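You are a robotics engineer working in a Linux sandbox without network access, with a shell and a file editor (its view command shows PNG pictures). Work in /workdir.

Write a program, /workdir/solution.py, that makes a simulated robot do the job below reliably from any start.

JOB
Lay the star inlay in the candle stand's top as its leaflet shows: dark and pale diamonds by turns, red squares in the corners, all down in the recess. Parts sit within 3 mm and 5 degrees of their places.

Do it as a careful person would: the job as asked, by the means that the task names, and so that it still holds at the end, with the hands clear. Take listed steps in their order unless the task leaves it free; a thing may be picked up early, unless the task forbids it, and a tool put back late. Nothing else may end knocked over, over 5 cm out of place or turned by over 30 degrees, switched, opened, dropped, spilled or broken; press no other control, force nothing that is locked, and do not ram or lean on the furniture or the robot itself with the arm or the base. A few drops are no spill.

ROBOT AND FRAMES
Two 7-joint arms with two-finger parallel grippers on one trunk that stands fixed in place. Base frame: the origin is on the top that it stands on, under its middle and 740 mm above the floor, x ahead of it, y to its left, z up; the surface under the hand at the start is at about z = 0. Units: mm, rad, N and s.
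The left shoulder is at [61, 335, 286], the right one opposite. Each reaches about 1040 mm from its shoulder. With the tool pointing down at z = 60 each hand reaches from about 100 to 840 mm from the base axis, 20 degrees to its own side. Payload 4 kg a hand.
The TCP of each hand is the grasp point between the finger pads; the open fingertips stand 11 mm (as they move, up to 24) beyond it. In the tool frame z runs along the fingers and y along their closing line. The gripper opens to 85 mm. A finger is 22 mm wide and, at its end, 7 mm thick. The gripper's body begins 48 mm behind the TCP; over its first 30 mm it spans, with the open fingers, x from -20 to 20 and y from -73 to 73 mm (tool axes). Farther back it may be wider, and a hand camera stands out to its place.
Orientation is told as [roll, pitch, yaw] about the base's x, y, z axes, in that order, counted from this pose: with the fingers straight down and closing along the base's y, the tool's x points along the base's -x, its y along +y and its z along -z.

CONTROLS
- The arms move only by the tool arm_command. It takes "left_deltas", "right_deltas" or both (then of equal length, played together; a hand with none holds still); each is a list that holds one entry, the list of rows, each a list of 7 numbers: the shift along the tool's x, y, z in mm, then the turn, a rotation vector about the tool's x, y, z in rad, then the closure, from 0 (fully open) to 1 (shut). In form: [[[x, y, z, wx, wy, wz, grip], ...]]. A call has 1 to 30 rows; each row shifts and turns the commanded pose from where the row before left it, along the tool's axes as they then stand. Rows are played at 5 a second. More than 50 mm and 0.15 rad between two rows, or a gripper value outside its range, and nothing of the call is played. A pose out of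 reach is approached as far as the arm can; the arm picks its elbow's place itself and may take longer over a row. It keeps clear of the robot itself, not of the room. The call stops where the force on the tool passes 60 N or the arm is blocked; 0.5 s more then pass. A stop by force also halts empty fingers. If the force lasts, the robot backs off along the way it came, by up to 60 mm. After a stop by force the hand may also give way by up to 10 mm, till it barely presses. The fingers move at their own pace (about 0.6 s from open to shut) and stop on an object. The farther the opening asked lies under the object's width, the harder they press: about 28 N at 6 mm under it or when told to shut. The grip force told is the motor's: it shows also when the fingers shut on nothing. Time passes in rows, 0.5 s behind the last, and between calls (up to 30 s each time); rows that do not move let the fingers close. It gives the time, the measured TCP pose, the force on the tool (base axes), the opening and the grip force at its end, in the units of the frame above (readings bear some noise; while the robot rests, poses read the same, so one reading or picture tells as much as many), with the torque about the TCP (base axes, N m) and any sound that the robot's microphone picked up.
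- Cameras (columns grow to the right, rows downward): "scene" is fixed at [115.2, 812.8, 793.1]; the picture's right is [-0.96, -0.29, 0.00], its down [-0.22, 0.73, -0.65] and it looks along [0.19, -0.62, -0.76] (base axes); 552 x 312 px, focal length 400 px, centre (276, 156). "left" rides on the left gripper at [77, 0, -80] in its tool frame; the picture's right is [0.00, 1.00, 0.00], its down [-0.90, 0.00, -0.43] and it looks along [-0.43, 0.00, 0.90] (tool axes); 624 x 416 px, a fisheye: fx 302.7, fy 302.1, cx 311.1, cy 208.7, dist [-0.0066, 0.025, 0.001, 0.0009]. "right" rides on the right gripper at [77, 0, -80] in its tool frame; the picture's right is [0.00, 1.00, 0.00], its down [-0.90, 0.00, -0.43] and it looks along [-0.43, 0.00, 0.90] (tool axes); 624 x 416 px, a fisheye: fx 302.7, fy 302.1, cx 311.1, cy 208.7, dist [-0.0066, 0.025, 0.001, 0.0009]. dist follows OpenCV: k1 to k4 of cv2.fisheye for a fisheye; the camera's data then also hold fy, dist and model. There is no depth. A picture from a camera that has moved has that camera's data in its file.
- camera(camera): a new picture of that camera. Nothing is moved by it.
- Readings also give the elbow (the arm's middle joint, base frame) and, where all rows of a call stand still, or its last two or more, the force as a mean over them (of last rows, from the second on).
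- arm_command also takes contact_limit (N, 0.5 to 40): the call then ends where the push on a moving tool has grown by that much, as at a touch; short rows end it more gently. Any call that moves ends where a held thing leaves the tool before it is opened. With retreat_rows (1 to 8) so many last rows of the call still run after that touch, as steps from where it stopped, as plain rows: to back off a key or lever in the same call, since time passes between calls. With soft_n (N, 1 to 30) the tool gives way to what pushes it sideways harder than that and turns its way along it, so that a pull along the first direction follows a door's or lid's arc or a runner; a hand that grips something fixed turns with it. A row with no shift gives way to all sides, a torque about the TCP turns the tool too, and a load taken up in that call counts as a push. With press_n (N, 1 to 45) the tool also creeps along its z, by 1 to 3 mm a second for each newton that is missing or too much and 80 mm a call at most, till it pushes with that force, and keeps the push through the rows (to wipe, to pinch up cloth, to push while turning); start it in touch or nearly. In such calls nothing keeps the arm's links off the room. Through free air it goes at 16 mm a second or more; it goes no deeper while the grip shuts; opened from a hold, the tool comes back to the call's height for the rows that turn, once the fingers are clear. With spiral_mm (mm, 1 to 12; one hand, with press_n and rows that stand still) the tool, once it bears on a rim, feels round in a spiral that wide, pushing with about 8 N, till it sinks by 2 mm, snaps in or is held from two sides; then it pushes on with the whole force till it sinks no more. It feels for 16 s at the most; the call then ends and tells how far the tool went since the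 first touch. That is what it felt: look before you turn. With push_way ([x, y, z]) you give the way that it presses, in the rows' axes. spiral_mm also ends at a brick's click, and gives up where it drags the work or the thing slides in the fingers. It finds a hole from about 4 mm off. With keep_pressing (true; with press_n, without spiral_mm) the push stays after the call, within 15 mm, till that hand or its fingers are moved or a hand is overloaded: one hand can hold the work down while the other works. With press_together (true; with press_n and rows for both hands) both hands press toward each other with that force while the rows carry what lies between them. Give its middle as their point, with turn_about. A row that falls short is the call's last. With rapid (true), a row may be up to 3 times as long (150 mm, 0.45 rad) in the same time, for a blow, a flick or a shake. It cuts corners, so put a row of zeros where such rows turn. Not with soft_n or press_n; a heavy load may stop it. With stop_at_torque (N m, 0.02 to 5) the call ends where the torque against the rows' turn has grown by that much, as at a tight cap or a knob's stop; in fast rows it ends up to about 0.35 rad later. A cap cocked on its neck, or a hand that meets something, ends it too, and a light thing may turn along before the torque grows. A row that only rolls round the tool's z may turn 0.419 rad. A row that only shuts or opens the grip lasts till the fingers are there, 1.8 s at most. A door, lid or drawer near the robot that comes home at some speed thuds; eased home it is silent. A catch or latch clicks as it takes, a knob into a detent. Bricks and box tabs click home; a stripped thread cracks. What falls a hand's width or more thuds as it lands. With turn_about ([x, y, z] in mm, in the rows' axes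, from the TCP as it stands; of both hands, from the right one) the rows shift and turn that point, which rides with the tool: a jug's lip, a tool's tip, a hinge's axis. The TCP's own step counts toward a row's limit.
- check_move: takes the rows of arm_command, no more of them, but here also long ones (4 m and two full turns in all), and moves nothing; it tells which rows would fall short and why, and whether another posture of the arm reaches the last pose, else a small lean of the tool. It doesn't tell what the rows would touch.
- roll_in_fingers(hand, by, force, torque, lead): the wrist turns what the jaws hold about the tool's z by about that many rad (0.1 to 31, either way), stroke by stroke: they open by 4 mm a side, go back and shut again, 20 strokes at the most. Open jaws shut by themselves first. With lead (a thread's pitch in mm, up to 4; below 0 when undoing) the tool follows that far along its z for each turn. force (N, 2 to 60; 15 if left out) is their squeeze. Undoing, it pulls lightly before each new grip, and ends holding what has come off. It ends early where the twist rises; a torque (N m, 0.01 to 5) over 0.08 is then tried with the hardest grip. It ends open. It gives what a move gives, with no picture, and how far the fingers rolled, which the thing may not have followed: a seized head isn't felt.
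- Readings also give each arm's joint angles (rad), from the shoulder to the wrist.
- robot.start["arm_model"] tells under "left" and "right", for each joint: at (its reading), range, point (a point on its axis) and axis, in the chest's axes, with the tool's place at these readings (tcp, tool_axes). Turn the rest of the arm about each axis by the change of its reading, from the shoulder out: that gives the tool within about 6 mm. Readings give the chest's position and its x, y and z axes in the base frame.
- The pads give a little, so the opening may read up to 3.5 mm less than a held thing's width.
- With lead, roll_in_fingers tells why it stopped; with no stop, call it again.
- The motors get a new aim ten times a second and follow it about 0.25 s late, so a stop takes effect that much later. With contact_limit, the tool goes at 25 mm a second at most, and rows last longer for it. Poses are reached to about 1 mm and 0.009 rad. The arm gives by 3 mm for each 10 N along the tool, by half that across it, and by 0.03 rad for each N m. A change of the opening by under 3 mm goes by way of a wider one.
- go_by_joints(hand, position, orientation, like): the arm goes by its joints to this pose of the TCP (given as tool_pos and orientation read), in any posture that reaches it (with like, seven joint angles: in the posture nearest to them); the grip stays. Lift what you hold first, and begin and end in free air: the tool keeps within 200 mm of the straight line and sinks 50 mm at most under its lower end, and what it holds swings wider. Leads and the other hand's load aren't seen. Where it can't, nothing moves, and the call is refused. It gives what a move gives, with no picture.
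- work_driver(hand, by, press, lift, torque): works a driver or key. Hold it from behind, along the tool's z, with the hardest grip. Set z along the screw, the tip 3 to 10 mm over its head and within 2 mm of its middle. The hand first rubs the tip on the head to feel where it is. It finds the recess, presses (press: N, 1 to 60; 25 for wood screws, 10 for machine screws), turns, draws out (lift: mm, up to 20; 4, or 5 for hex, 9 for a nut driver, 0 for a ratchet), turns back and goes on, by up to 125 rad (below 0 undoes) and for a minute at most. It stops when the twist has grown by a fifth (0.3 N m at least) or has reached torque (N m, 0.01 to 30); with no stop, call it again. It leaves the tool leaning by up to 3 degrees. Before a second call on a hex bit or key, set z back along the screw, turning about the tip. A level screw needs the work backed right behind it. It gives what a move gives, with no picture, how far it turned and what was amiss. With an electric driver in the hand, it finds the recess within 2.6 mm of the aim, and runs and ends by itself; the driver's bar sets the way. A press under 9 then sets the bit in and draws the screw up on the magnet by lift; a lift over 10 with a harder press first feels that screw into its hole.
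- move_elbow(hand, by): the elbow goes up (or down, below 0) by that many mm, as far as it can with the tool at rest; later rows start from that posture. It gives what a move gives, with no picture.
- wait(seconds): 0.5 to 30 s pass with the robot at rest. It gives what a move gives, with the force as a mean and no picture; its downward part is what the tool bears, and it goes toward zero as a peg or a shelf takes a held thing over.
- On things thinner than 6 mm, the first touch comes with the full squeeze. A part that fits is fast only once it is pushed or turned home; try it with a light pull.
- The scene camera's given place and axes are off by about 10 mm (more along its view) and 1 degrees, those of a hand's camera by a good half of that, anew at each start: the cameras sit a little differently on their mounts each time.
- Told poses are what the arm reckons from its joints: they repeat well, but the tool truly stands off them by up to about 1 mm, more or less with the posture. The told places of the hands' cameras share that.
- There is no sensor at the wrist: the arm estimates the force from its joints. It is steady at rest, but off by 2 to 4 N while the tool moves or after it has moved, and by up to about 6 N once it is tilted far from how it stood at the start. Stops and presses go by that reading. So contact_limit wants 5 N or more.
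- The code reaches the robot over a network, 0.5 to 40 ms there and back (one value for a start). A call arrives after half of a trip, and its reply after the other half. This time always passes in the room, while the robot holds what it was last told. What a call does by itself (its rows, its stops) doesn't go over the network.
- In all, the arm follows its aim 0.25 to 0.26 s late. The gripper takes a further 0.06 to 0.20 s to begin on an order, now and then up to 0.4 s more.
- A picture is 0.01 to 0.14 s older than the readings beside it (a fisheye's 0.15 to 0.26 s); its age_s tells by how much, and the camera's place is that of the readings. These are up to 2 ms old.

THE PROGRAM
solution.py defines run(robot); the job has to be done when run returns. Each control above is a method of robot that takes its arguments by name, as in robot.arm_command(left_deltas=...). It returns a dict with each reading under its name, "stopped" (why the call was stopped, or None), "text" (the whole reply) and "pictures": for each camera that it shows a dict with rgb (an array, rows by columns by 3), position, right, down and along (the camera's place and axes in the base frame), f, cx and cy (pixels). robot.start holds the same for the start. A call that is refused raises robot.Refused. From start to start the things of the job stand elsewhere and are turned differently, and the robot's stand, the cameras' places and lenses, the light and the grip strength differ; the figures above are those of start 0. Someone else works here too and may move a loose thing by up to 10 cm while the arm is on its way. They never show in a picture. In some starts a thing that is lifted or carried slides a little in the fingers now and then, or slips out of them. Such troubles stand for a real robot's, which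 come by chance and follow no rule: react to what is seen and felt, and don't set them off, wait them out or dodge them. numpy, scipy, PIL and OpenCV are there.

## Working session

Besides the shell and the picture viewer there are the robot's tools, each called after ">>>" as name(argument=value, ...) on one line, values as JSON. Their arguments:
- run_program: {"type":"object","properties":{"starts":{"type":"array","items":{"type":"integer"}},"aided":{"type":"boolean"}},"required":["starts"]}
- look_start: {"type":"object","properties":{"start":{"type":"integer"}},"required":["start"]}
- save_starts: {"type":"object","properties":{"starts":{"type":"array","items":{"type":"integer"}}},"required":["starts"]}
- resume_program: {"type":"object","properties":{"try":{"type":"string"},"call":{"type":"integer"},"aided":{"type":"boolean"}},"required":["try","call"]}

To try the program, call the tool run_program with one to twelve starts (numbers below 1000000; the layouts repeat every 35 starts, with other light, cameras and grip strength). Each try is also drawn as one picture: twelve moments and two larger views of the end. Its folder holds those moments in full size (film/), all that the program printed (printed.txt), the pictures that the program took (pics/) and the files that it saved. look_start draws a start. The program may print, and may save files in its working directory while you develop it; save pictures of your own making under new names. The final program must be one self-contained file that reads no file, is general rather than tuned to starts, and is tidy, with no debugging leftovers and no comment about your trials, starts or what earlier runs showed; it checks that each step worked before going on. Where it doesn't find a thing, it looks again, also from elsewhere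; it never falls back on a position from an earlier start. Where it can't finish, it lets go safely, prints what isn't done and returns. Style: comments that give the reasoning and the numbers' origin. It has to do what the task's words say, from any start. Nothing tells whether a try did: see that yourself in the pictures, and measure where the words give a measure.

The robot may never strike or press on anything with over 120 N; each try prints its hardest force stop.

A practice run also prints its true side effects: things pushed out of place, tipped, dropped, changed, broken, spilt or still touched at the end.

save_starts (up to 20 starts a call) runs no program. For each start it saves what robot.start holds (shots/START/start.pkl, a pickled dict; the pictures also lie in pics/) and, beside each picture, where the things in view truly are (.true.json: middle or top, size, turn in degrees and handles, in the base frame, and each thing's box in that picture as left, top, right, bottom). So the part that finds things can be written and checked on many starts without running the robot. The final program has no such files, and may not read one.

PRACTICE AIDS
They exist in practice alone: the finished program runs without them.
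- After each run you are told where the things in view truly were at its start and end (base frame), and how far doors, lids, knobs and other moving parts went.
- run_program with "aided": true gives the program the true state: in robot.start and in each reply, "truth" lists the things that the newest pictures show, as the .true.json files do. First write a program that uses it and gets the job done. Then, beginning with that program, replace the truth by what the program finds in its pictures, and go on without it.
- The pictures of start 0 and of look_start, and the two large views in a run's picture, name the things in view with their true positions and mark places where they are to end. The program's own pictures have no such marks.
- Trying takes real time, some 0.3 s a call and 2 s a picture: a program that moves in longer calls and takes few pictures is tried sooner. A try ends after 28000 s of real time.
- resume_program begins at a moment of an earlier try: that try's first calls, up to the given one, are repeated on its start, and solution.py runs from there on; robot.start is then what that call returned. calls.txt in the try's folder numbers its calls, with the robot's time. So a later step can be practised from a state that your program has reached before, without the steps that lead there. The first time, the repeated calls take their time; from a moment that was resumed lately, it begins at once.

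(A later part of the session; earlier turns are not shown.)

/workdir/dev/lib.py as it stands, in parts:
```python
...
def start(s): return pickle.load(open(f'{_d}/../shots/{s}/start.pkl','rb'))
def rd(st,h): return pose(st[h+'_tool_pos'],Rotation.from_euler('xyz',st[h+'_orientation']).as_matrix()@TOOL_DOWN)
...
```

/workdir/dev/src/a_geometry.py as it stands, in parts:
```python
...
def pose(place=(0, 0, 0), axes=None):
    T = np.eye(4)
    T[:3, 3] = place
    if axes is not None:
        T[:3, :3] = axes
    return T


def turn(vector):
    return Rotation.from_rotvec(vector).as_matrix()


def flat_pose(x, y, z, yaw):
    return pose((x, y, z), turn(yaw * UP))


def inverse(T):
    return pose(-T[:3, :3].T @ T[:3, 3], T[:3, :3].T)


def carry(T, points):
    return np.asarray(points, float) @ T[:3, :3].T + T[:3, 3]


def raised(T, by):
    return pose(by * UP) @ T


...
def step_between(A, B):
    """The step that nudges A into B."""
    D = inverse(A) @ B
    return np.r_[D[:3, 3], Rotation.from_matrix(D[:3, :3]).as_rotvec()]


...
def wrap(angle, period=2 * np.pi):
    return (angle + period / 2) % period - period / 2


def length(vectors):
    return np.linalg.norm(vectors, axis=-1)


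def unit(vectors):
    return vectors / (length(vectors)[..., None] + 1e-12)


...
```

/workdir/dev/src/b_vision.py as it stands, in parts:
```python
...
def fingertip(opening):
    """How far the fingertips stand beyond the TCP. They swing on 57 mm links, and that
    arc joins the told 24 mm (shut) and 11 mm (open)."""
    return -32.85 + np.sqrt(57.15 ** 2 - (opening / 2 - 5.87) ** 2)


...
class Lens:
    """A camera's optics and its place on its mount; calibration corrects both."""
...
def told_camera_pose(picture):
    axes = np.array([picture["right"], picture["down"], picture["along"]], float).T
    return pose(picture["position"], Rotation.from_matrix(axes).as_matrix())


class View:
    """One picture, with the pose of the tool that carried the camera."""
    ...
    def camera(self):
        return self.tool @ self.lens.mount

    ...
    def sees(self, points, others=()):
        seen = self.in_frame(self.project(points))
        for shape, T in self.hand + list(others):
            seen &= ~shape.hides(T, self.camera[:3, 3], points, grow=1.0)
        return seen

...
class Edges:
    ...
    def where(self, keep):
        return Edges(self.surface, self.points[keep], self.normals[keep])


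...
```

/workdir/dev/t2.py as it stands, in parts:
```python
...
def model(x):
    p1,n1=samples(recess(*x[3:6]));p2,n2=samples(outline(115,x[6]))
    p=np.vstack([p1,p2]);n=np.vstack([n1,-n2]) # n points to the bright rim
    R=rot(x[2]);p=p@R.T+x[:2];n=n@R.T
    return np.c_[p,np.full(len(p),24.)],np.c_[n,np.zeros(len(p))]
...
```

```bash
cd /workdir/dev; python3 - <<'E'
from lib import *
for s in range(0,35,2):
    st=start(s);print(s,st['left_tool_pos'],st['left_orientation'],st['right_tool_pos'],st['right_orientation'],st['chest position'],st['chest axes'][2])
E
```

```text
0 [497.4, 495.1, 259.9] [0.002, -0.003, -0.002] [374.1, 42.6, 287.4] [0.0, 0.0, -0.002] [0.1, -0.1, 285.9] [0.0, 0.0, 1.0]
2 [445.0, 471.3, 336.7] [0.0, -0.002, -0.002] [373.9, 39.8, 270.3] [0.002, 0.002, -0.001] [-0.1, 0.1, 285.7] [0.0, 0.0, 1.0]
4 [208.2, 781.1, 255.6] [0.0, -0.001, 0.0] [370.8, 63.4, 332.4] [0.002, 0.0, -0.002] [0.0, 0.2, 286.0] [0.0, 0.0, 1.0]
6 [386.6, 493.5, 320.4] [0.0, 0.0, 0.0] [373.6, 44.9, 259.7] [0.0, 0.0, 0.0] [0.3, 0.0, 285.8] [0.0, 0.0, 1.0]
8 [362.5, 512.0, 333.2] [0.0, 0.0, 0.0] [370.7, 64.1, 224.2] [0.0, -0.002, 0.0] [0.1, 0.1, 285.8] [0.0, 0.0, 1.0]
10 [377.9, 539.7, 353.5] [0.0, 0.0, 0.0] [375.3, 26.0, 255.3] [0.0, 0.0, -0.002] [0.1, -0.1, 285.8] [0.0, 0.0, 1.0]
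12 [171.5, 661.0, 322.3] [0.0, 0.002, -0.003] [373.9, 42.2, 245.7] [0.0, 0.0, 0.0] [-0.2, 0.1, 285.8] [0.0, 0.0, 1.0]
14 [348.6, 416.9, 353.0] [-0.002, -0.002, -0.003] [375.4, -23.3, 303.2] [0.0, 0.0, -0.002] [-0.1, 0.0, 285.8] [0.0, 0.0, 1.0]
16 [483.6, 398.5, 338.6] [-0.002, -0.002, 0.0] [376.1, -20.8, 309.0] [0.0, -0.002, 0.002] [0.1, 0.0, 285.6] [0.0, 0.0, 1.0]
18 [416.4, 468.7, 287.0] [0.002, 0.0, -0.005] [373.2, 49.5, 281.0] [0.001, 0.0, -0.002] [-0.0, 0.0, 285.6] [0.0, 0.0, 1.0]
20 [455.9, 430.8, 349.9] [0.002, 0.002, -0.002] [376.3, -9.2, 247.0] [0.0, -0.002, -0.002] [0.1, -0.0, 285.8] [0.0, 0.0, 1.0]
22 [385.6, 494.5, 325.3] [0.0, 0.0, -0.002] [375.3, 27.9, 337.0] [0.0, 0.0, -0.002] [0.1, -0.0, 285.9] [0.0, 0.0, 1.0]
24 [447.5, 439.6, 336.8] [0.0, -0.002, -0.002] [374.7, 41.8, 329.0] [0.0, 0.0, -0.002] [0.1, -0.0, 285.7] [0.0, 0.0, 1.0]
26 [368.5, 512.7, 353.0] [0.0, 0.0, 0.0] [376.0, 7.5, 275.8] [0.0, 0.0, 0.0] [0.2, -0.1, 285.8] [0.0, 0.0, 1.0]
28 [405.0, 424.5, 342.5] [0.0, 0.0, 0.0] [375.0, 34.8, 338.2] [0.0, 0.0, -0.002] [-0.1, -0.1, 285.7] [0.0, 0.0, 1.0]
30 [433.4, 615.1, 269.3] [0.0, 0.0, -0.002] [375.6, 16.9, 278.4] [0.002, 0.0, 0.0] [-0.1, 0.2, 285.8] [0.0, 0.0, 1.0]
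32 [62.4, 676.6, 330.3] [0.0, 0.0, -0.002] [375.9, 4.7, 301.6] [0.002, 0.0, 0.0] [0.0, -0.0, 285.7] [0.0, 0.0, 1.0]
34 [61.6, 676.5, 336.1] [0.0, 0.0, 0.0] [373.6, 46.0, 327.7] [0.0, 0.002, -0.002] [0.0, -0.1, 285.9] [0.0, 0.0, 1.0]
```

```bash
cd /workdir; cat > dev/src/c_arm.py <<'E'


# --------------------------------------------------------------------------------------
# The arms' shape. The robot keeps clear of itself but not of the room, and parts lie close
# to its feet, so postures and ways are chosen here. All of it works on stacks of postures.
# --------------------------------------------------------------------------------------

def about(axis, angles):
    """The rotations by these angles about one unit axis."""
    K = np.cross(np.eye(3), axis)
    angles = np.asarray(angles, float)[..., None, None]
    return np.eye(3) + np.sin(angles) * K + (1 - np.cos(angles)) * (K @ K)


def about_z_y(first, second):
    return about(UP, first) @ about((0, 1, 0), second)


def z_y_z_angles(R, small):
    """R as turns about z, y and z; of the two answers, the one whose angle number `small`
    stays within a quarter turn."""
    angles = np.stack([np.arctan2(R[:, 1, 2], R[:, 0, 2]), np.arccos(np.clip(R[:, 2, 2], -1, 1)),
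                       np.arctan2(R[:, 2, 1], -R[:, 2, 0])], 1)
    other = wrap(angles * (1, -1, 1) + (np.pi, 0, np.pi))
    return np.where(np.abs(angles[:, [small]]) > np.pi / 2, other, angles)


def hand_balls(opening):
    """Balls (x, y, z, radius; tool frame) round the fingers, knuckles, body and cameras."""
    balls = [(0, 0, -70, 36), (0, 0, -118, 41), (-34, 0, -95, 25), (48, 0, -92, 26),
             (78, 0, -92, 26), (0, 0, -165, 42), (0, 0, -210, 42), (0, 0, -255, 46)]
    for side in (-1, 1):
        balls += [(0, side * (opening / 2 + 5), fingertip(opening) - 13, 13),
                  (0, side * (opening / 2 + 10), -14, 17), (0, side * (opening / 5 + 36), -34, 18),
                  (0, side * 48, -62, 23), (50, side * 26, -147, 27)]
    return np.array(balls, float)


class Chain:
    """One arm's joints, from the robot's own model of it."""

    def __init__(self, model, chest):
        self.low, self.high = np.array(model["range"]).T
        self.points = carry(chest, model["point"])
        self.axes = unit(np.array(model["axis"]) @ chest[:3, :3].T)
        # The model is told in the start posture. Turned back to all joints at zero, the arm
        # stands straight up, and its axes lie along z and y by turns.
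        back = self.frames(-np.array([model["at"]]))[0]
        self.points = np.array([carry(T, p) for T, p in zip(back, self.points)])
        self.axes = np.array([T[:3, :3] @ a for T, a in zip(back, self.axes)])
        tool_axes = Rotation.from_matrix(np.array(model["tool_axes"]).T).as_matrix()
        self.tool = back[6] @ chest @ pose(model["tcp"], tool_axes)
        self.signs = np.sign(self.axes[:, 1] + self.axes[:, 2])
        self.shoulder = np.r_[self.points[0, :2], self.points[1, 2]]
        self.upper, self.fore, self.hand = np.diff(np.r_[self.points[[1, 3, 5], 2], self.tool[2, 3]])

    def frames(self, q):
        """For each posture and joint, how the link behind that joint has moved."""
        T, frames = np.eye(4), []
        for axis, point, angles in zip(self.axes, self.points, q.T):
            motion = np.tile(np.eye(4), (len(q), 1, 1))
            motion[:, :3, :3] = about(axis, angles)
            motion[:, :3, 3] = point - motion[:, :3, :3] @ point
            T = T @ motion
            frames.append(T)
        return np.stack(frames, 1)

    def tool_pose(self, q):
        return self.frames(np.atleast_2d(q))[:, 6] @ self.tool

    def layout(self, q):
        """The tool poses, the joints' points, and the Jacobians (turns count 300 mm a rad)."""
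        frames = self.frames(q)
        tool = frames[:, 6] @ self.tool
        axes = np.einsum("njab,jb->nja", frames[..., :3, :3], self.axes)
        points = np.einsum("njab,jb->nja", frames[..., :3, :3], self.points) + frames[..., :3, 3]
        J = np.concatenate([np.cross(axes, tool[:, None, :3, 3] - points), 300 * axes], 2)
        return tool, points, J.transpose(0, 2, 1)

    def solve(self, targets, swivels):
        """Postures for tool poses, with the elbow swivelled out of its highest place by these
        angles, and what each costs: infinite out of reach, high near stops and singularities."""
        reach = targets[:, :3, 3] - self.hand * targets[:, :3, 2] - self.shoulder
        span = length(reach)
        bend = np.arccos(np.clip((span ** 2 - self.upper ** 2 - self.fore ** 2)
                                 / (2 * self.upper * self.fore), -1, 0.99))
        lean = np.arctan2(self.fore * np.sin(bend), self.upper + self.fore * np.cos(bend))
        upper = (about_z_y(np.arctan2(reach[:, 1], reach[:, 0]), np.arccos(reach[:, 2] / span))
                 @ about_z_y(swivels, -lean))
        fore = upper @ about((0, 1, 0), bend)
        wrist = fore.transpose(0, 2, 1) @ targets[:, :3, :3] @ self.tool[:3, :3].T
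        q = np.c_[z_y_z_angles(upper, 2), bend, z_y_z_angles(wrist, 0)] * self.signs
        # That ideal arm lacks the links' few mm of offset; Newton steps take them up.
        for _ in range(4):
            tool, _, J = self.layout(q)
            twist = np.cross(tool[:, :3, :3], targets[:, :3, :3], axis=1).sum(2) / 2
            miss = np.c_[targets[:, :3, 3] - tool[:, :3, 3], 300 * twist]
            stiffness = J @ J.transpose(0, 2, 1)
            q += (J.transpose(0, 2, 1)
                  @ np.linalg.solve(stiffness + 50 * np.eye(6), miss[..., None]))[..., 0]
        q = wrap(q)
        spare = np.minimum(q - self.low, self.high - q)
        weakest = np.sqrt(np.abs(np.linalg.eigvalsh(stiffness)[:, 0]))      # mm a rad
        cost = (swivels ** 2 + 0.2 * q[:, 4] ** 2 + (np.maximum(0, 1 - weakest / 110) * 2.5) ** 2
                + ((np.maximum(0, 1 - spare / (0.3, 0.3, 0.3, 0.15, 0.3, 0.3, 0.45)) * 2) ** 2).sum(1))
        return q, np.where((length(miss) < 1.5) & (spare.min(1) > 0.03), cost, np.inf)

    def balls(self, q, opening):
        """The middles and radii of balls round the hand and, after them, the links."""
        tool, points, _ = self.layout(q)
        hand = hand_balls(opening)
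        middles = [np.einsum("nab,kb->nka", tool[:, :3, :3], hand[:, :3]) + tool[:, None, :3, 3]]
        for near, far, shares in ((5, 3, np.linspace(0, 1, 6)), (3, 1, np.linspace(0.15, 0.6, 4))):
            middles.append(points[:, [near]] + shares[:, None] * (points[:, [far]] - points[:, [near]]))
        return np.concatenate(middles, 1), np.r_[hand[:, 3], np.full(10, 54.0)]
E
cd dev; cat > t6.py <<'E'
from lib import *
st=start(0)
chest=pose(st['chest position'],np.array(st['chest axes']).T)
C={h:Chain(st['arm_model'][h],np.eye(4)@pose(st['chest position'])) for h in ['left','right']}
for h,c in C.items():
    print(h,c.points,c.axes.round(3),c.tool,c.signs,c.upper,c.fore,c.hand)
    for s in range(0,35,7):
        s2=start(s);q=np.array(s2[h+'_joint angles'])
        print(step_between(rd(s2,h),c.tool_pose(q)[0])*[1,1,1,1e3,1e3,1e3], q, c.solve(rd(s2,h)[None],np.zeros(1)))
c=C['left']
for r in [200,235,250,270,285,300,330,400,500,600,680,710,725]:
    T=pose((60+r,330,50),TOOL_DOWN)
    sw=np.radians([0,20,40]);q,cost=c.solve(np.array([T]*3),sw)
    print(r,q[0],q[1],cost,np.linalg.svd(c.layout(q)[2])[1][:,-1])
t=time.time();q,cost=c.solve(np.array([T]*5000),np.zeros(5000));print(time.time()-t)
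t=time.time();c.balls(q,50);print(time.time()-t)
E
python3 t6.py
```

```text
left [[  60.1   329.9   157.6 ]
 [  60.15  335.25  285.9 ]
 [  60.1   341.67  496.29]
 [  60.05  335.29  706.68]
 [  60.05  328.91  915.15]
 [  60.02  328.75 1021.1 ]
 [  60.06  328.54 1188.6 ]] [[ 0.  0. -1.]
 [ 0.  1. -0.]
 [-0.  0.  1.]
 [ 0.  1. -0.]
 [ 0. -0.  1.]
 [-0.  1.  0.]
 [ 0. -0.  1.]] [[  -1.     -0.      0.     60.04]
 [   0.     -1.     -0.    328.47]
 [   0.     -0.      1.   1330.6 ]
 [   0.      0.      0.      1.  ]] [-1.  1.  1.  1.  1.  1.  1.] 420.7811671371584 314.4217846671087 309.5018241704398
[-0.44 -0.19 -0.08  0.63 -0.26 -0.  ] [ 0.12  0.47  0.75  1.51 -0.33  1.29 -2.47] (array([[-0.36,  0.41,  0.  ,  1.49,  0.  ,  1.24, -2.78]]), array([0.58]))
[ 0.25  0.16 -0.47 -0.14  0.24  0.43] [-0.23  0.28  0.49  1.59 -0.13  1.31 -2.41] (array([[-0.59,  0.27,  0.  ,  1.58, -0.  ,  1.3 , -2.55]]), array([0.]))
[ 0.12  0.03  0.01 -0.5  -0.15 -0.83] [-2.02 -0.23 -1.4   1.71 -0.23  1.48 -2.48] (array([[-0.3 , -0.02,  0.  ,  1.74, -0.  ,  1.43, -2.84]]), array([1.08]))
[ 0.07 -0.06  0.04 -1.54  0.73  1.02] [-0.92  0.11  0.38  1.74 -0.04  1.3  -1.84] (array([[-1.25,  0.11,  0.  ,  1.73, -0.  ,  1.3 , -1.89]]), array([0.]))
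[-0.34  0.63 -0.4  -1.4  -0.36 -1.25] [ 0.16  0.11  0.49  1.64 -0.05  1.41 -2.81] (array([[-0.27,  0.11,  0.  ,  1.62, -0.  ,  1.4 , -2.87]]), array([1.39]))
right [[  60.1  -330.1   157.6 ]
 [  60.07 -335.49  285.9 ]
 [  60.09 -341.88  496.35]
 [  60.09 -335.48  706.7 ]
 [  60.08 -329.09  915.05]
 [  60.04 -328.94 1021.01]
 [  59.99 -328.76 1188.51]] [[ 0.  0.  1.]
 [-0.  1.  0.]
 [-0.  0. -1.]
 [-0.  1. -0.]
 [ 0.  0. -1.]
 [-0.  1.  0.]
 [-0. -0. -1.]] [[  -1.      0.      0.     59.93]
 [  -0.     -1.      0.   -328.72]
 [   0.      0.      1.   1330.51]
 [   0.      0.      0.      1.  ]] [ 1.  1. -1.  1. -1.  1. -1.] 420.79563785930645 314.30976892587955 309.50018029014984
[ 0.73  0.47 -0.24 -0.92  0.22 -2.4 ] [ 0.87  0.44  0.    1.35 -0.    1.35  2.27] (array([[ 0.87,  0.44,  0.  ,  1.35, -0.  ,  1.35,  2.27]]), array([0.]))
[ 0.1   0.61 -0.16 -0.04  0.98 -1.93] [ 0.91  0.45  0.04  1.17 -0.02  1.52  2.27] (array([[ 0.89,  0.45,  0.  ,  1.17, -0.  ,  1.52,  2.25]]), array([0.]))
[-0.73 -0.32 -0.66 -0.55 -1.32  1.79] [ 0.72  0.33 -0.07  1.48  0.02  1.34  2.35] (array([[ 0.77,  0.32,  0.  ,  1.48, -0.  ,  1.34,  2.37]]), array([0.]))
[-0.2   0.13 -0.07 -1.52  0.74  0.57] [ 0.84  0.66  0.07  1.02 -0.04  1.46  2.36] (array([[0.81, 0.66, 0.  , 1.02, 0.  , 1.46, 2.33]]), array([0.15]))
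[-0.01 -0.03 -0.13 -1.33 -0.24 -1.45] [ 0.89  0.41  0.06  1.24 -0.02  1.49  2.3 ] (array([[ 0.86,  0.41,  0.  ,  1.23, -0.  ,  1.5 ,  2.28]]), array([0.]))
200 [-0.01  0.41 -0.    2.63  0.    0.11 -3.14] [ 0.54  0.48  0.75  2.65 -1.2   0.34 -1.82] [inf inf inf] [62.93 28.96 48.89]
235 [-0.01  0.43 -0.    2.52  0.    0.19 -3.14] [ 0.54  0.5   0.73  2.54 -1.01  0.39 -2.04] [inf inf inf] [69.52 41.09 59.56]
250 [-0.01  0.44 -0.    2.48  0.    0.22 -3.14] [ 0.53  0.51  0.71  2.49 -0.95  0.41 -2.11] [ inf 4.69  inf] [72.86 46.65 64.09]
270 [-0.01  0.46 -0.    2.41  0.    0.27 -3.14] [ 0.52  0.53  0.7   2.43 -0.88  0.43 -2.2 ] [ inf 2.38 2.23] [77.64 54.16 70.02]
285 [-0.01  0.48 -0.    2.37  0.    0.3  -3.14] [ 0.5   0.54  0.68  2.39 -0.84  0.45 -2.25] [ inf 1.57 1.43] [81.41 59.78 74.35]
300 [-0.    0.49 -0.    2.32  0.    0.33 -3.14] [ 0.49  0.56  0.67  2.34 -0.79  0.48 -2.31] [ inf 1.28 1.24] [85.3  65.34 78.56]
330 [-0.    0.52 -0.    2.23  0.    0.39 -3.14] [ 0.46  0.59  0.64  2.25 -0.72  0.52 -2.4 ] [ inf 0.82 0.99] [93.39 76.11 86.52]
400 [-0.    0.61 -0.    2.    0.    0.53 -3.14] [ 0.4   0.66  0.57  2.02 -0.6   0.63 -2.56] [ inf 0.27 0.71] [113.43  98.13 101.66]
500 [-0.    0.76 -0.    1.65  0.    0.74 -3.14] [ 0.3   0.79  0.49  1.66 -0.48  0.81 -2.74] [ inf 0.51 0.63] [118.84 112.24 110.08]
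600 [-0.    0.94 -0.    1.23  0.    0.98 -3.14] [ 0.21  0.96  0.42  1.24 -0.41  1.03 -2.87] [ inf 1.65 0.73] [99.61 98.76 98.47]
680 [-0.    1.14 -0.    0.76 -0.    1.24 -3.14] [ 0.12  1.15  0.38  0.77 -0.36  1.27 -2.99] [ inf 3.91 2.67] [68.77 68.81 69.28]
710 [-0.    1.26 -0.    0.49 -0.    1.39 -3.14] [ 0.07  1.26  0.36  0.5  -0.35  1.41 -3.04] [ inf  inf 5.07] [46.66 46.75 47.09]
725 [-0.    1.35 -0.    0.27 -0.    1.52 -3.14] [ 0.04  1.35  0.36  0.28 -0.35  1.53 -3.09] [inf inf inf] [26.67 26.74 26.94]
0.13326168060302734
0.033388614654541016
```

```bash
cd /workdir; cat > dev/src/d_hand.py <<'E'


# --------------------------------------------------------------------------------------
# Moving one hand
# --------------------------------------------------------------------------------------

class Trouble(Exception):
    """A step did not work out; the job looks again and goes on from what it then sees."""


FULL_OPENING = 85.0
TOUCH = 6.0                 # N; the force reading wanders by up to 4 N while the tool moves
HOP = np.array([0.5, 0.4, 0.5, 0.5, 0.9, 0.6, 1.7])     # rad; go_by_joints takes these straight


class Hand:
    """One arm with its gripper and camera. Rows count from the commanded pose, the aim."""

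    def __init__(self, robot, side):
        self.robot, self.side, self.reading = robot, side, robot.start
        chest = pose(robot.start["chest position"], np.array(robot.start["chest axes"]).T)
        self.chain = Chain(robot.start["arm_model"][side], chest)
        picture = robot.start["pictures"][side]
        self.lens = Lens(picture, inverse(self.pose) @ told_camera_pose(picture))
        self.aim, self.closure = self.pose, 1 - min(self.opening / FULL_OPENING, 1)
        self.calibrated = self.settled = False

    @property
    def pose(self):
        axes = Rotation.from_euler("xyz", self.reading[self.side + "_orientation"]).as_matrix()
        return pose(self.reading[self.side + "_tool_pos"], axes @ TOOL_DOWN)

    @property
    def joints(self):
        return np.array(self.reading[self.side + "_joint angles"])

    @property
    def opening(self):
        return self.reading[self.side + "_width"]

    def play(self, steps, **options):
        """Plays rows; True if they all ran. After a stop the aim is where the tool stands."""
        rows = [[*map(float, step), float(self.closure)] for step in steps]
        for first in range(0, len(rows), 30):
            self.reading = self.robot.arm_command(
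                **{self.side + "_deltas": [rows[first:first + 30]]}, **options)
            self.settled = not np.any(steps[-2:])
            if self.reading["stopped"]:
                self.aim, self.settled = self.pose, False
                return False
        return True

    def glide(self, *targets, pace=20.0, feel=False, rest=False):
        """Goes in straight lines through the targets, pace mm a row; with feel, only till
        it touches something. With rest it then stands still long enough for a picture."""
        steps = []
        for target in targets:
            whole = step_between(self.aim, target)
            count = int(np.ceil(max(length(whole[:3]) / pace, length(whole[3:]) / 0.1, 0.5)))
            for row in range(count):
                steps.append(np.r_[turn(-whole[3:] * row / count) @ whole[:3], whole[3:]] / count)
            self.aim = target
        steps += [np.zeros(6)] * (3 * rest)
        return self.play(steps, **({"contact_limit": TOUCH} if feel else {}))

    def open_to(self, opening):
        self.closure = np.clip(1 - opening / FULL_OPENING, 0, 1)
        self.play([np.zeros(6)])
        # Now and then the gripper begins late, so the fingers get time till they stand still.
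        for _ in range(4):
            before = self.opening
            if abs(before - opening) < 1.5:
                break
            self.play([np.zeros(6)] * 2)
            if abs(self.opening - before) < 0.5:
                break

    def follow(self, postures):
        """Goes by the joints through these postures, in hops short enough to be straight."""
        start = self.joints
        for goal in postures:
            count = int(np.ceil(max((np.abs(goal - start) / HOP).max(), 0.5)))
            for q in np.linspace(start, goal, count + 1)[1:]:
                self.hop(q)
            start = goal

    def hop(self, q):
        target = self.chain.tool_pose(q)[0]
        angles = Rotation.from_matrix(target[:3, :3] @ TOOL_DOWN).as_euler("xyz")
        try:
            self.reading = self.robot.go_by_joints(hand=self.side, position=target[:3, 3].tolist(),
                                                   orientation=angles.tolist(), like=q.tolist())
        except self.robot.Refused as refusal:
            raise Trouble(f"the {self.side} arm refused a move: {refusal}")
        self.aim, self.settled = target, False
        if self.reading["stopped"]:
            self.aim = self.pose
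            raise Trouble(f"the {self.side} arm was stopped: {self.reading['stopped']}")

    def look(self):
        """A picture from this hand. It lags the readings, so the hand has to be at rest."""
        if not self.settled:
            self.play([np.zeros(6)] * 2)
        picture = self.robot.camera(camera=self.side)["pictures"][self.side]
        return View(picture, self.lens, self.opening)
E
cat > dev/build.py <<'E'
import glob,sys,os
d=os.path.dirname(os.path.abspath(__file__))
s=''.join(open(f).read() for f in sorted(glob.glob(d+'/src/*.py')))
for t in sys.argv[1:]: s+='\n\n'+open(d+'/'+t).read()
compile(s,'solution.py','exec')
open(d+'/../solution.py','w').write(s);print(len(s.splitlines()),'lines')
E
cat > dev/e6.py <<'E'
def run(robot):
    np.set_printoptions(suppress=True,linewidth=200,precision=2)
    L,R=Hand(robot,'left'),Hand(robot,'right')
    def rep(h,tag): print(tag,'t',h.reading['t'],'q',h.joints,'err',step_between(h.aim,h.pose)*[1,1,1,1e3,1e3,1e3],h.reading['stopped'] or '')
    for h in (L,R):
        T=h.aim.copy();T[2,3]=380;h.glide(T,pace=40);rep(h,'up')
    def go(h,x,y,z,yaw,tilt,sw):
        T=flat_pose(x,y,z,yaw)@pose(axes=TOOL_DOWN@turn((0,tilt,0)))
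        q,c=h.chain.solve(T[None],np.array([sw]))
        print('want',(x,y,z,yaw,tilt,sw),q[0],c)
        if not np.isfinite(c[0]): return
        hop=h.hop
        def hop2(q): hop(q);print('   hop t',h.reading['t'],'dq',h.joints-q)
        h.hop=hop2
        try: h.follow(q)
        except Trouble as e: print(e)
        h.hop=hop
        rep(h,'   at')
        A=h.aim
        h.glide(raised(A,20),A);rep(h,'   after glide')
    go(R,300,-330,380,1.0,0,0)
    go(L,340,250,380,1.5,0,0)
    go(L,340,200,150,1.5,0,0.6)
    go(L,340,200,150,1.5,0,-0.6)
    go(L,340,200,150,-2.0,0,0)
    go(L,340,200,100,2.8,0,0)
    go(L,300,330,100,3.1,0,0)
    go(L,230,330,100,3.1,-0.3,0)
    go(L,230,330,100,3.1,0.3,0)
    go(L,170,330,80,3.1,0.6,0)
    go(L,170,330,80,3.1,-0.6,0)
    go(L,240,330,80,1.57,0.6,0.3)
    go(L,240,330,80,1.57,0.6,-0.3)
    go(L,240,330,80,1.57,0.6,0)
    go(L,300,0,100,1.57,0,0)
    go(L,150,-50,100,1.57,0,0)
    print(L.reading['text'])
E
python3 dev/build.py e6.py
```

```text
774 lines
```

>>> run_program(starts=[0])

```text
start 0: the program ran to its end; ended at 100 s after 47 calls; force stops 0; side effects: none; picture: runs/008_start0/film.png
truly, at the start (base frame, mm): candle stand top middle [340.0, 195.0, 14.0], turned -90.0 degrees; walnut diamond middle [86.0, 440.0, 7.0], turned -177.0 degrees; holly diamond middle [195.0, 386.0, 7.0], turned 145.0 degrees; walnut diamond middle [325.0, 421.0, 7.0], turned 149.0 degrees; holly diamond middle [309.0, 510.0, 7.0], turned -159.0 degrees; walnut diamond middle [173.0, 85.0, 7.0], turned -83.0 degrees; holly diamond middle [245.0, -61.0, 7.0], turned 23.0 degrees; walnut diamond middle [367.0, -88.0, 7.0], turned -90.0 degrees; holly diamond middle [324.0, 27.0, 7.0], turned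 2.0 degrees; padauk square middle [547.0, 468.0, 7.0], turned -170.0 degrees; padauk square middle [439.0, 394.0, 7.0], turned 50.0 degrees; padauk square middle [468.0, 27.0, 7.0], turned -76.0 degrees; padauk square middle [430.0, -56.0, 7.0], turned -62.0 degrees; inlay leaflet middle [616.0, 141.0, 133.0], turned -91.0 degrees; retaining ring middle [347.0, -165.0, 12.0], turned -90.0 degrees; fluid nozzle middle [273.0, -135.0, 11.0], turned -90.0 degrees
truly, at the end (base frame, mm): candle stand top middle [340.0, 195.0, 14.0], turned -90.0 degrees; walnut diamond middle [86.0, 440.0, 7.0], turned -177.0 degrees; holly diamond middle [195.0, 386.0, 7.0], turned 145.0 degrees; walnut diamond middle [325.0, 421.0, 7.0], turned 149.0 degrees; holly diamond middle [309.0, 510.0, 7.0], turned -159.0 degrees; walnut diamond middle [173.0, 85.0, 7.0], turned -83.0 degrees; holly diamond middle [245.0, -61.0, 7.0], turned 23.0 degrees; walnut diamond middle [367.0, -88.0, 7.0], turned -90.0 degrees; holly diamond middle [324.0, 27.0, 7.0], turned 2.0 degrees; padauk square middle [547.0, 468.0, 7.0], turned -170.0 degrees; padauk square middle [439.0, 394.0, 7.0], turned 50.0 degrees; padauk square middle [468.0, 27.0, 7.0], turned -76.0 degrees; padauk square middle [430.0, -56.0, 7.0], turned -62.0 degrees; air baffle middle [205.0, -135.0, 5.0], turned -90.0 degrees; fluid nozzle middle [273.0, -135.0, 11.0], turned -90.0 degrees; head gasket middle [205.0, -208.0, 18.0], turned -90.0 degrees
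truly, parts that move: right pull-out support slides from 0 (shut) to 260 (open) mm: 0 at the start, 0 to 0 on the way, 0 at the end
1.57, 0.6, -0.3) [-1.17  0.61 -0.53  2.48 -0.33  0.53  2.56] [1.75]
   hop t 75.9 dq [-0.01  0.   -0.01 -0.    0.01  0.   -0.02]
   hop t 79.1 dq [ 0.01  0.    0.01 -0.   -0.    0.    0.  ]
   hop t 82.1 dq [-0.02  0.01 -0.03  0.    0.03 -0.01 -0.04]
   at t 82.1 q [-1.19  0.62 -0.56  2.48 -0.3   0.52  2.52] err [ 0.11 -0.2   0.2   2.57  1.   -0.83] 
   after glide t 83.4 q [-1.2   0.62 -0.57  2.48 -0.29  0.53  2.52] err [ 0.06  0.3  -0.08  3.13  2.   -1.65] 
want (240, 330, 80, 1.57, 0.6, 0) [-0.77  0.54  0.    2.49 -0.69  0.69  3.01] [5.86]
   hop t 84.7 dq [-0.03  0.   -0.03  0.    0.02 -0.01 -0.02]
   hop t 86.2 dq [-0.03  0.01 -0.04 -0.01  0.02 -0.01 -0.02]
   at t 86.2 q [-0.8   0.54 -0.04  2.48 -0.67  0.68  2.99] err [-0.25 -0.2   0.19 -3.7   5.    2.48] 
   after glide t 87.5 q [-0.9   0.55 -0.17  2.48 -0.6   0.63  2.9 ] err [-0.17  0.1  -0.11 -1.69  0.    2.48] 
want (300, 0, 100, 1.57, 0, 0) [ 0.94  0.52  0.    1.94 -0.    0.69  0.63] [0.]
   hop t 89.8 dq [ 0.   -0.    0.01  0.   -0.01 -0.    0.02]
   hop t 92.1 dq [ 0.01 -0.    0.02  0.   -0.02  0.    0.03]
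   hop t 94.5 dq [ 0.02 -0.    0.02  0.   -0.02  0.    0.02]
   hop t 96.8 dq [-0.  0. -0.  0.  0. -0.  0.]
   at t 96.8 q [ 0.94  0.52 -0.    1.94  0.    0.69  0.64] err [ 0.3  0.3  0.4 -2.   2.   3. ] 
   after glide t 97.7 q [ 0.93  0.52 -0.01  1.94  0.    0.69  0.63] err [ 0.3   0.2   0.3  -2.01  4.    3.  ] 
want (150, -50, 100, 1.57, 0, 0) [ 1.33  0.49  0.    1.99 -0.    0.66  0.24] [0.]
   hop t 99.6 dq [-0.02  0.   -0.02 -0.    0.02 -0.   -0.01]
   at t 99.6 q [ 1.32  0.49 -0.02  1.99  0.02  0.66  0.22] err [ 0.3 -0.  -0.  -0.   2.   1. ] 
   after glide t 100.5 q [ 1.31  0.49 -0.03  1.99  0.02  0.66  0.22] err [-0.2  0.   0.  -2.  -0.   1. ] 
t: 100.5
left_tool_pos: [150.0, -49.8, 100.0]
left_orientation: [0.002, 0.0, 1.569]
left_force: [1.1, 1.0, -0.3]
left_ft_torque: [-0.26, 0.38, 0.06]
left_width: 85.1
left_finger_force: 0.0
left_joint angles: [1.312, 0.489, -0.028, 1.991, 0.017, 0.661, 0.222]
left_elbow: [115.9, 141.1, 657.0]
right_tool_pos: [299.9, -329.7, 379.8]
right_orientation: [0.002, -0.004, 1.002]
right_force: [2.8, -0.6, 0.5]
right_ft_torque: [0.36, 0.28, 0.09]
right_width: 85.1
right_finger_force: 0.1
right_joint angles: [-0.023, -0.176, -0.01, 1.78, -0.005, 1.538, -2.128]
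right_elbow: [-13.9, -334.0, 700.0]
left joints allow a turn about the tool's z of: [4.014, -4.014]
chest position: [0.1, -0.1, 285.9]
chest axes: [[1.0, 0.0, 0.0], [0.0, 1.0, 0.0], [0.0, 0.0, 1.0]]
```

```bash
cd /workdir; head -78 runs/008_start0/printed.txt | cut -c1-150
```

```text
up t 1.4 q [ 0.1   0.42  0.78  1.19 -0.29  1.64 -2.53] err [ 0.5 -0.1 -0.2 -1.  -2.  -0. ] 
up t 2.5 q [ 0.86  0.42 -0.01  1.09  0.01  1.63  2.27] err [ 0.4 -0.2 -0.1 -1.  -1.  -0. ] 
want (300, -330, 380, 1.0, 0, 0) [-0.   -0.18  0.    1.78  0.    1.54 -2.14] [0.]
   hop t 7.4 dq [-0.01 -0.   -0.01  0.   -0.   -0.    0.  ]
   hop t 12.3 dq [ 0.12 -0.01  0.12  0.01 -0.   -0.    0.01]
   hop t 17.2 dq [-0.02 -0.   -0.01 -0.   -0.01  0.    0.01]
   at t 17.2 q [-0.02 -0.18 -0.01  1.78 -0.01  1.54 -2.13] err [ 0.13  0.39 -0.1  -2.   -4.   -0.  ] 
   after glide t 18.1 q [-0.02 -0.18 -0.01  1.78 -0.01  1.54 -2.13] err [-0.06  0.28  0.1  -4.   -2.   -2.  ] 
want (340, 250, 380, 1.5, 0, 0) [ 0.28 -0.05  0.    1.68  0.    1.52  1.37] [0.]
   hop t 22.5 dq [-0.04 -0.   -0.05 -0.01  0.01  0.   -0.01]
   hop t 27.0 dq [-0.02  0.   -0.03 -0.    0.    0.   -0.  ]
   hop t 31.4 dq [ 0.04  0.    0.04 -0.   -0.    0.   -0.  ]
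   at t 31.4 q [ 0.31 -0.05  0.04  1.68  0.    1.52  1.37] err [ 0.2  -0.01 -0.1  -2.    2.   -1.  ] 
   after glide t 32.3 q [ 0.31 -0.05  0.04  1.68  0.    1.52  1.37] err [ 0.28 -0.32 -0.   -4.    2.   -1.  ] 
want (340, 200, 150, 1.5, 0, 0.6) [ 1.41  0.5   1.35  2.21 -0.63  0.92  1.96] [0.49]
   hop t 34.1 dq [-0.04 -0.   -0.04  0.    0.01 -0.   -0.01]
   hop t 35.8 dq [-0.06 -0.02 -0.08 -0.    0.03 -0.02 -0.04]
   hop t 37.6 dq [-0.04 -0.05 -0.08 -0.    0.05 -0.03 -0.06]
   at t 37.6 q [ 1.38  0.45  1.27  2.2  -0.57  0.89  1.9 ] err [-0.07  0.41  0.1  -3.    3.    3.  ] 
   after glide t 38.5 q [ 1.37  0.45  1.26  2.2  -0.56  0.88  1.89] err [-0.82 -0.24 -0.3  -3.    1.    3.  ] 
want (340, 200, 150, 1.5, 0, -0.6) [-0.47  0.57 -1.26  2.15  0.69  0.93  0.44] [0.46]
   hop t 40.4 dq [-0.01 -0.01 -0.02 -0.    0.01 -0.   -0.02]
   hop t 42.2 dq [-0.04 -0.   -0.05 -0.    0.02 -0.   -0.03]
   hop t 44.0 dq [-0.02  0.   -0.02 -0.    0.01  0.   -0.01]
   hop t 45.6 dq [-0.  0.  0. -0. -0.  0.  0.]
   hop t 47.4 dq [ 0.01 -0.01  0.02 -0.   -0.01 -0.01  0.02]
   hop t 49.1 dq [ 0.01 -0.02  0.03 -0.   -0.03 -0.01  0.03]
   at t 49.1 q [-0.46  0.55 -1.24  2.15  0.67  0.92  0.47] err [ 0.06 -0.61 -0.4   0.    2.   -1.  ] 
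   after glide t 50.0 q [-0.46  0.55 -1.23  2.15  0.66  0.91  0.47] err [ 0.39 -0.13  0.1  -2.    0.   -1.  ] 
want (340, 200, 150, -2.0, 0, 0) [ 0.43  0.24  0.    2.18 -0.    0.73 -1.57] [0.09]
   hop t 52.6 dq [ 0.02 -0.01  0.03 -0.   -0.02 -0.01  0.02]
   hop t 55.3 dq [ 0.01 -0.    0.01  0.   -0.01 -0.01  0.01]
   hop t 58.0 dq [-0.02 -0.   -0.02 -0.    0.01 -0.   -0.01]
   at t 58.0 q [ 0.41  0.24 -0.02  2.18  0.01  0.72 -1.58] err [-0.14  0.17  0.   -2.   -2.   -2.  ] 
   after glide t 58.9 q [ 0.41  0.24 -0.02  2.18  0.01  0.73 -1.58] err [ 0.02 -0.45 -0.4   0.   -2.    0.  ] 
want (340, 200, 100, 2.8, 0, 0) [ 0.43  0.36  0.    2.25 -0.    0.54 -0.09] [0.25]
   hop t 63.8 dq [-0.01  0.   -0.02 -0.01  0.02  0.01 -0.02]
   at t 63.8 q [ 0.41  0.36 -0.02  2.24  0.02  0.54 -0.11] err [ 0.07  0.5  -0.1   4.   -1.99  4.  ] 
   after glide t 64.7 q [ 0.41  0.36 -0.02  2.24  0.02  0.54 -0.11] err [-0.13 -0.38 -0.1   3.   -4.    2.01] 
want (300, 330, 100, 3.1, 0, 0) [-0.01  0.25  0.    2.45 -0.    0.44  0.05] [1.64]
   hop t 66.5 dq [ 0.    0.    0.   -0.   -0.01  0.    0.01]
   at t 66.5 q [-0.    0.25  0.01  2.44 -0.01  0.45  0.06] err [ 0.21  0.29  0.1  -3.   -0.    2.  ] 
   after glide t 67.4 q [ 0.    0.25  0.01  2.44 -0.01  0.45  0.06] err [-0.28  0.51  0.4  -0.99 -4.    4.  ] 
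want (230, 330, 100, 3.1, -0.3, 0) [0.01 0.33 0.   2.4  0.01 0.71 0.02] [0.09]
   hop t 68.9 dq [ 0.01 -0.    0.01 -0.   -0.01 -0.    0.02]
   at t 68.9 q [0.02 0.33 0.01 2.4  0.01 0.71 0.04] err [ 0.41 -0.02 -0.02 -3.82  0.99  3.82] 
   after glide t 70.2 q [0.02 0.33 0.01 2.4  0.01 0.71 0.04] err [-0.36  0.52  0.11 -3.82 -0.01  3.82] 
want (230, 330, 100, 3.1, 0.3, 0) [-0.08  0.06 -0.01  2.91  0.23 -0.14 -0.13] [inf]
want (170, 330, 80, 3.1, 0.6, 0) [-2.89  0.48  0.15  2.94  0.34  0.33  2.81] [inf]
want (170, 330, 80, 3.1, -0.6, 0) [0.02 0.56 0.   2.39 0.02 0.8  0.01] [0.]
   hop t 71.5 dq [ 0.01 -0.    0.01  0.   -0.01 -0.    0.01]
   at t 71.5 q [0.03 0.56 0.02 2.39 0.01 0.8  0.02] err [ 0.19 -0.4   0.48 -0.87 -1.    1.65] 
   after glide t 72.8 q [0.03 0.56 0.02 2.39 0.01 0.8  0.02] err [ 0.   -0.   -0.   -0.87 -1.    1.65] 
want (240, 330, 80, 1.57, 0.6, 0.3) [-0.37  0.58  0.55  2.51 -0.87  0.9  -2.98] [inf]
want (240, 330, 80, 1.57, 0.6, -0.3) [-1.17  0.61 -0.53  2.48 -0.33  0.53  2.56] [1.75]
   hop t 75.9 dq [-0.01  0.   -0.01 -0.    0.01  0.   -0.02]
   hop t 79.1 dq [ 0.01  0.    0.01 -0.   -0.    0.    0.  ]
   hop t 82.1 dq [-0.02  0.01 -0.03  0.    0.03 -0.01 -0.04]
   at t 82.1 q [-1.19  0.62 -0.56  2.48 -0.3   0.52  2.52] err [ 0.11 -0.2   0.2   2.57  1.   -0.83] 
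   after glide t 83.4 q [-1.2   0.62 -0.57  2.48 -0.29  0.53  2.52] err [ 0.06  0.3  -0.08  3.13  2.   -1.65] 
want (240, 330, 80, 1.57, 0.6, 0) [-0.77  0.54  0.    2.49 -0.69  0.69  3.01] [5.86]
   hop t 84.7 dq [-0.03  0.   -0.03  0.    0.02 -0.01 -0.02]
   hop t 86.2 dq [-0.03  0.01 -0.04 -0.01  0.02 -0.01 -0.02]
   at t 86.2 q [-0.8   0.54 -0.04  2.48 -0.67  0.68  2.99] err [-0.25 -0.2   0.19 -3.7   5.    2.48] 
   after glide t 87.5 q [-0.9   0.55 -0.17  2.48 -0.6   0.63  2.9 ] err [-0.17  0.1  -0.11 -1.69  0.    2.48] 
want (300, 0, 100, 1.57, 0, 0) [ 0.94  0.52  0.    1.94 -0.    0.69  0.63] [0.]
   hop t 89.8 dq [ 0.   -0.    0.01  0.   -0.01 -0.    0.02]
   hop t 92.1 dq [ 0.01 -0.    0.02  0.   -0.02  0.    0.03]
   hop t 94.5 dq [ 0.02 -0.    0.02  0.   -0.02  0.    0.02]
   hop t 96.8 dq [-0.  0. -0.  0.  0. -0.  0.]
   at t 96.8 q [ 0.94  0.52 -0.    1.94  0.    0.69  0.64] err [ 0.3  0.3  0.4 -2.   2.   3. ] 
   after glide t 97.7 q [ 0.93  0.52 -0.01  1.94  0.    0.69  0.63] err [ 0.3   0.2   0.3  -2.01  4.    3.  ] 
want (150, -50, 100, 1.57, 0, 0) [ 1.33  0.49  0.    1.99 -0.    0.66  0.24] [0.]
   hop t 99.6 dq [-0.02  0.   -0.02 -0.    0.02 -0.   -0.01]
   at t 99.6 q [ 1.32  0.49 -0.02  1.99  0.02  0.66  0.22] err [ 0.3 -0.  -0.  -0.   2.   1. ] 
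   after glide t 100.5 q [ 1.31  0.49 -0.03  1.99  0.02  0.66  0.22] err [-0.2  0.   0.  -2.  -0.   1. ] 
t: 100.5
left_tool_pos: [150.0, -49.8, 100.0]
```

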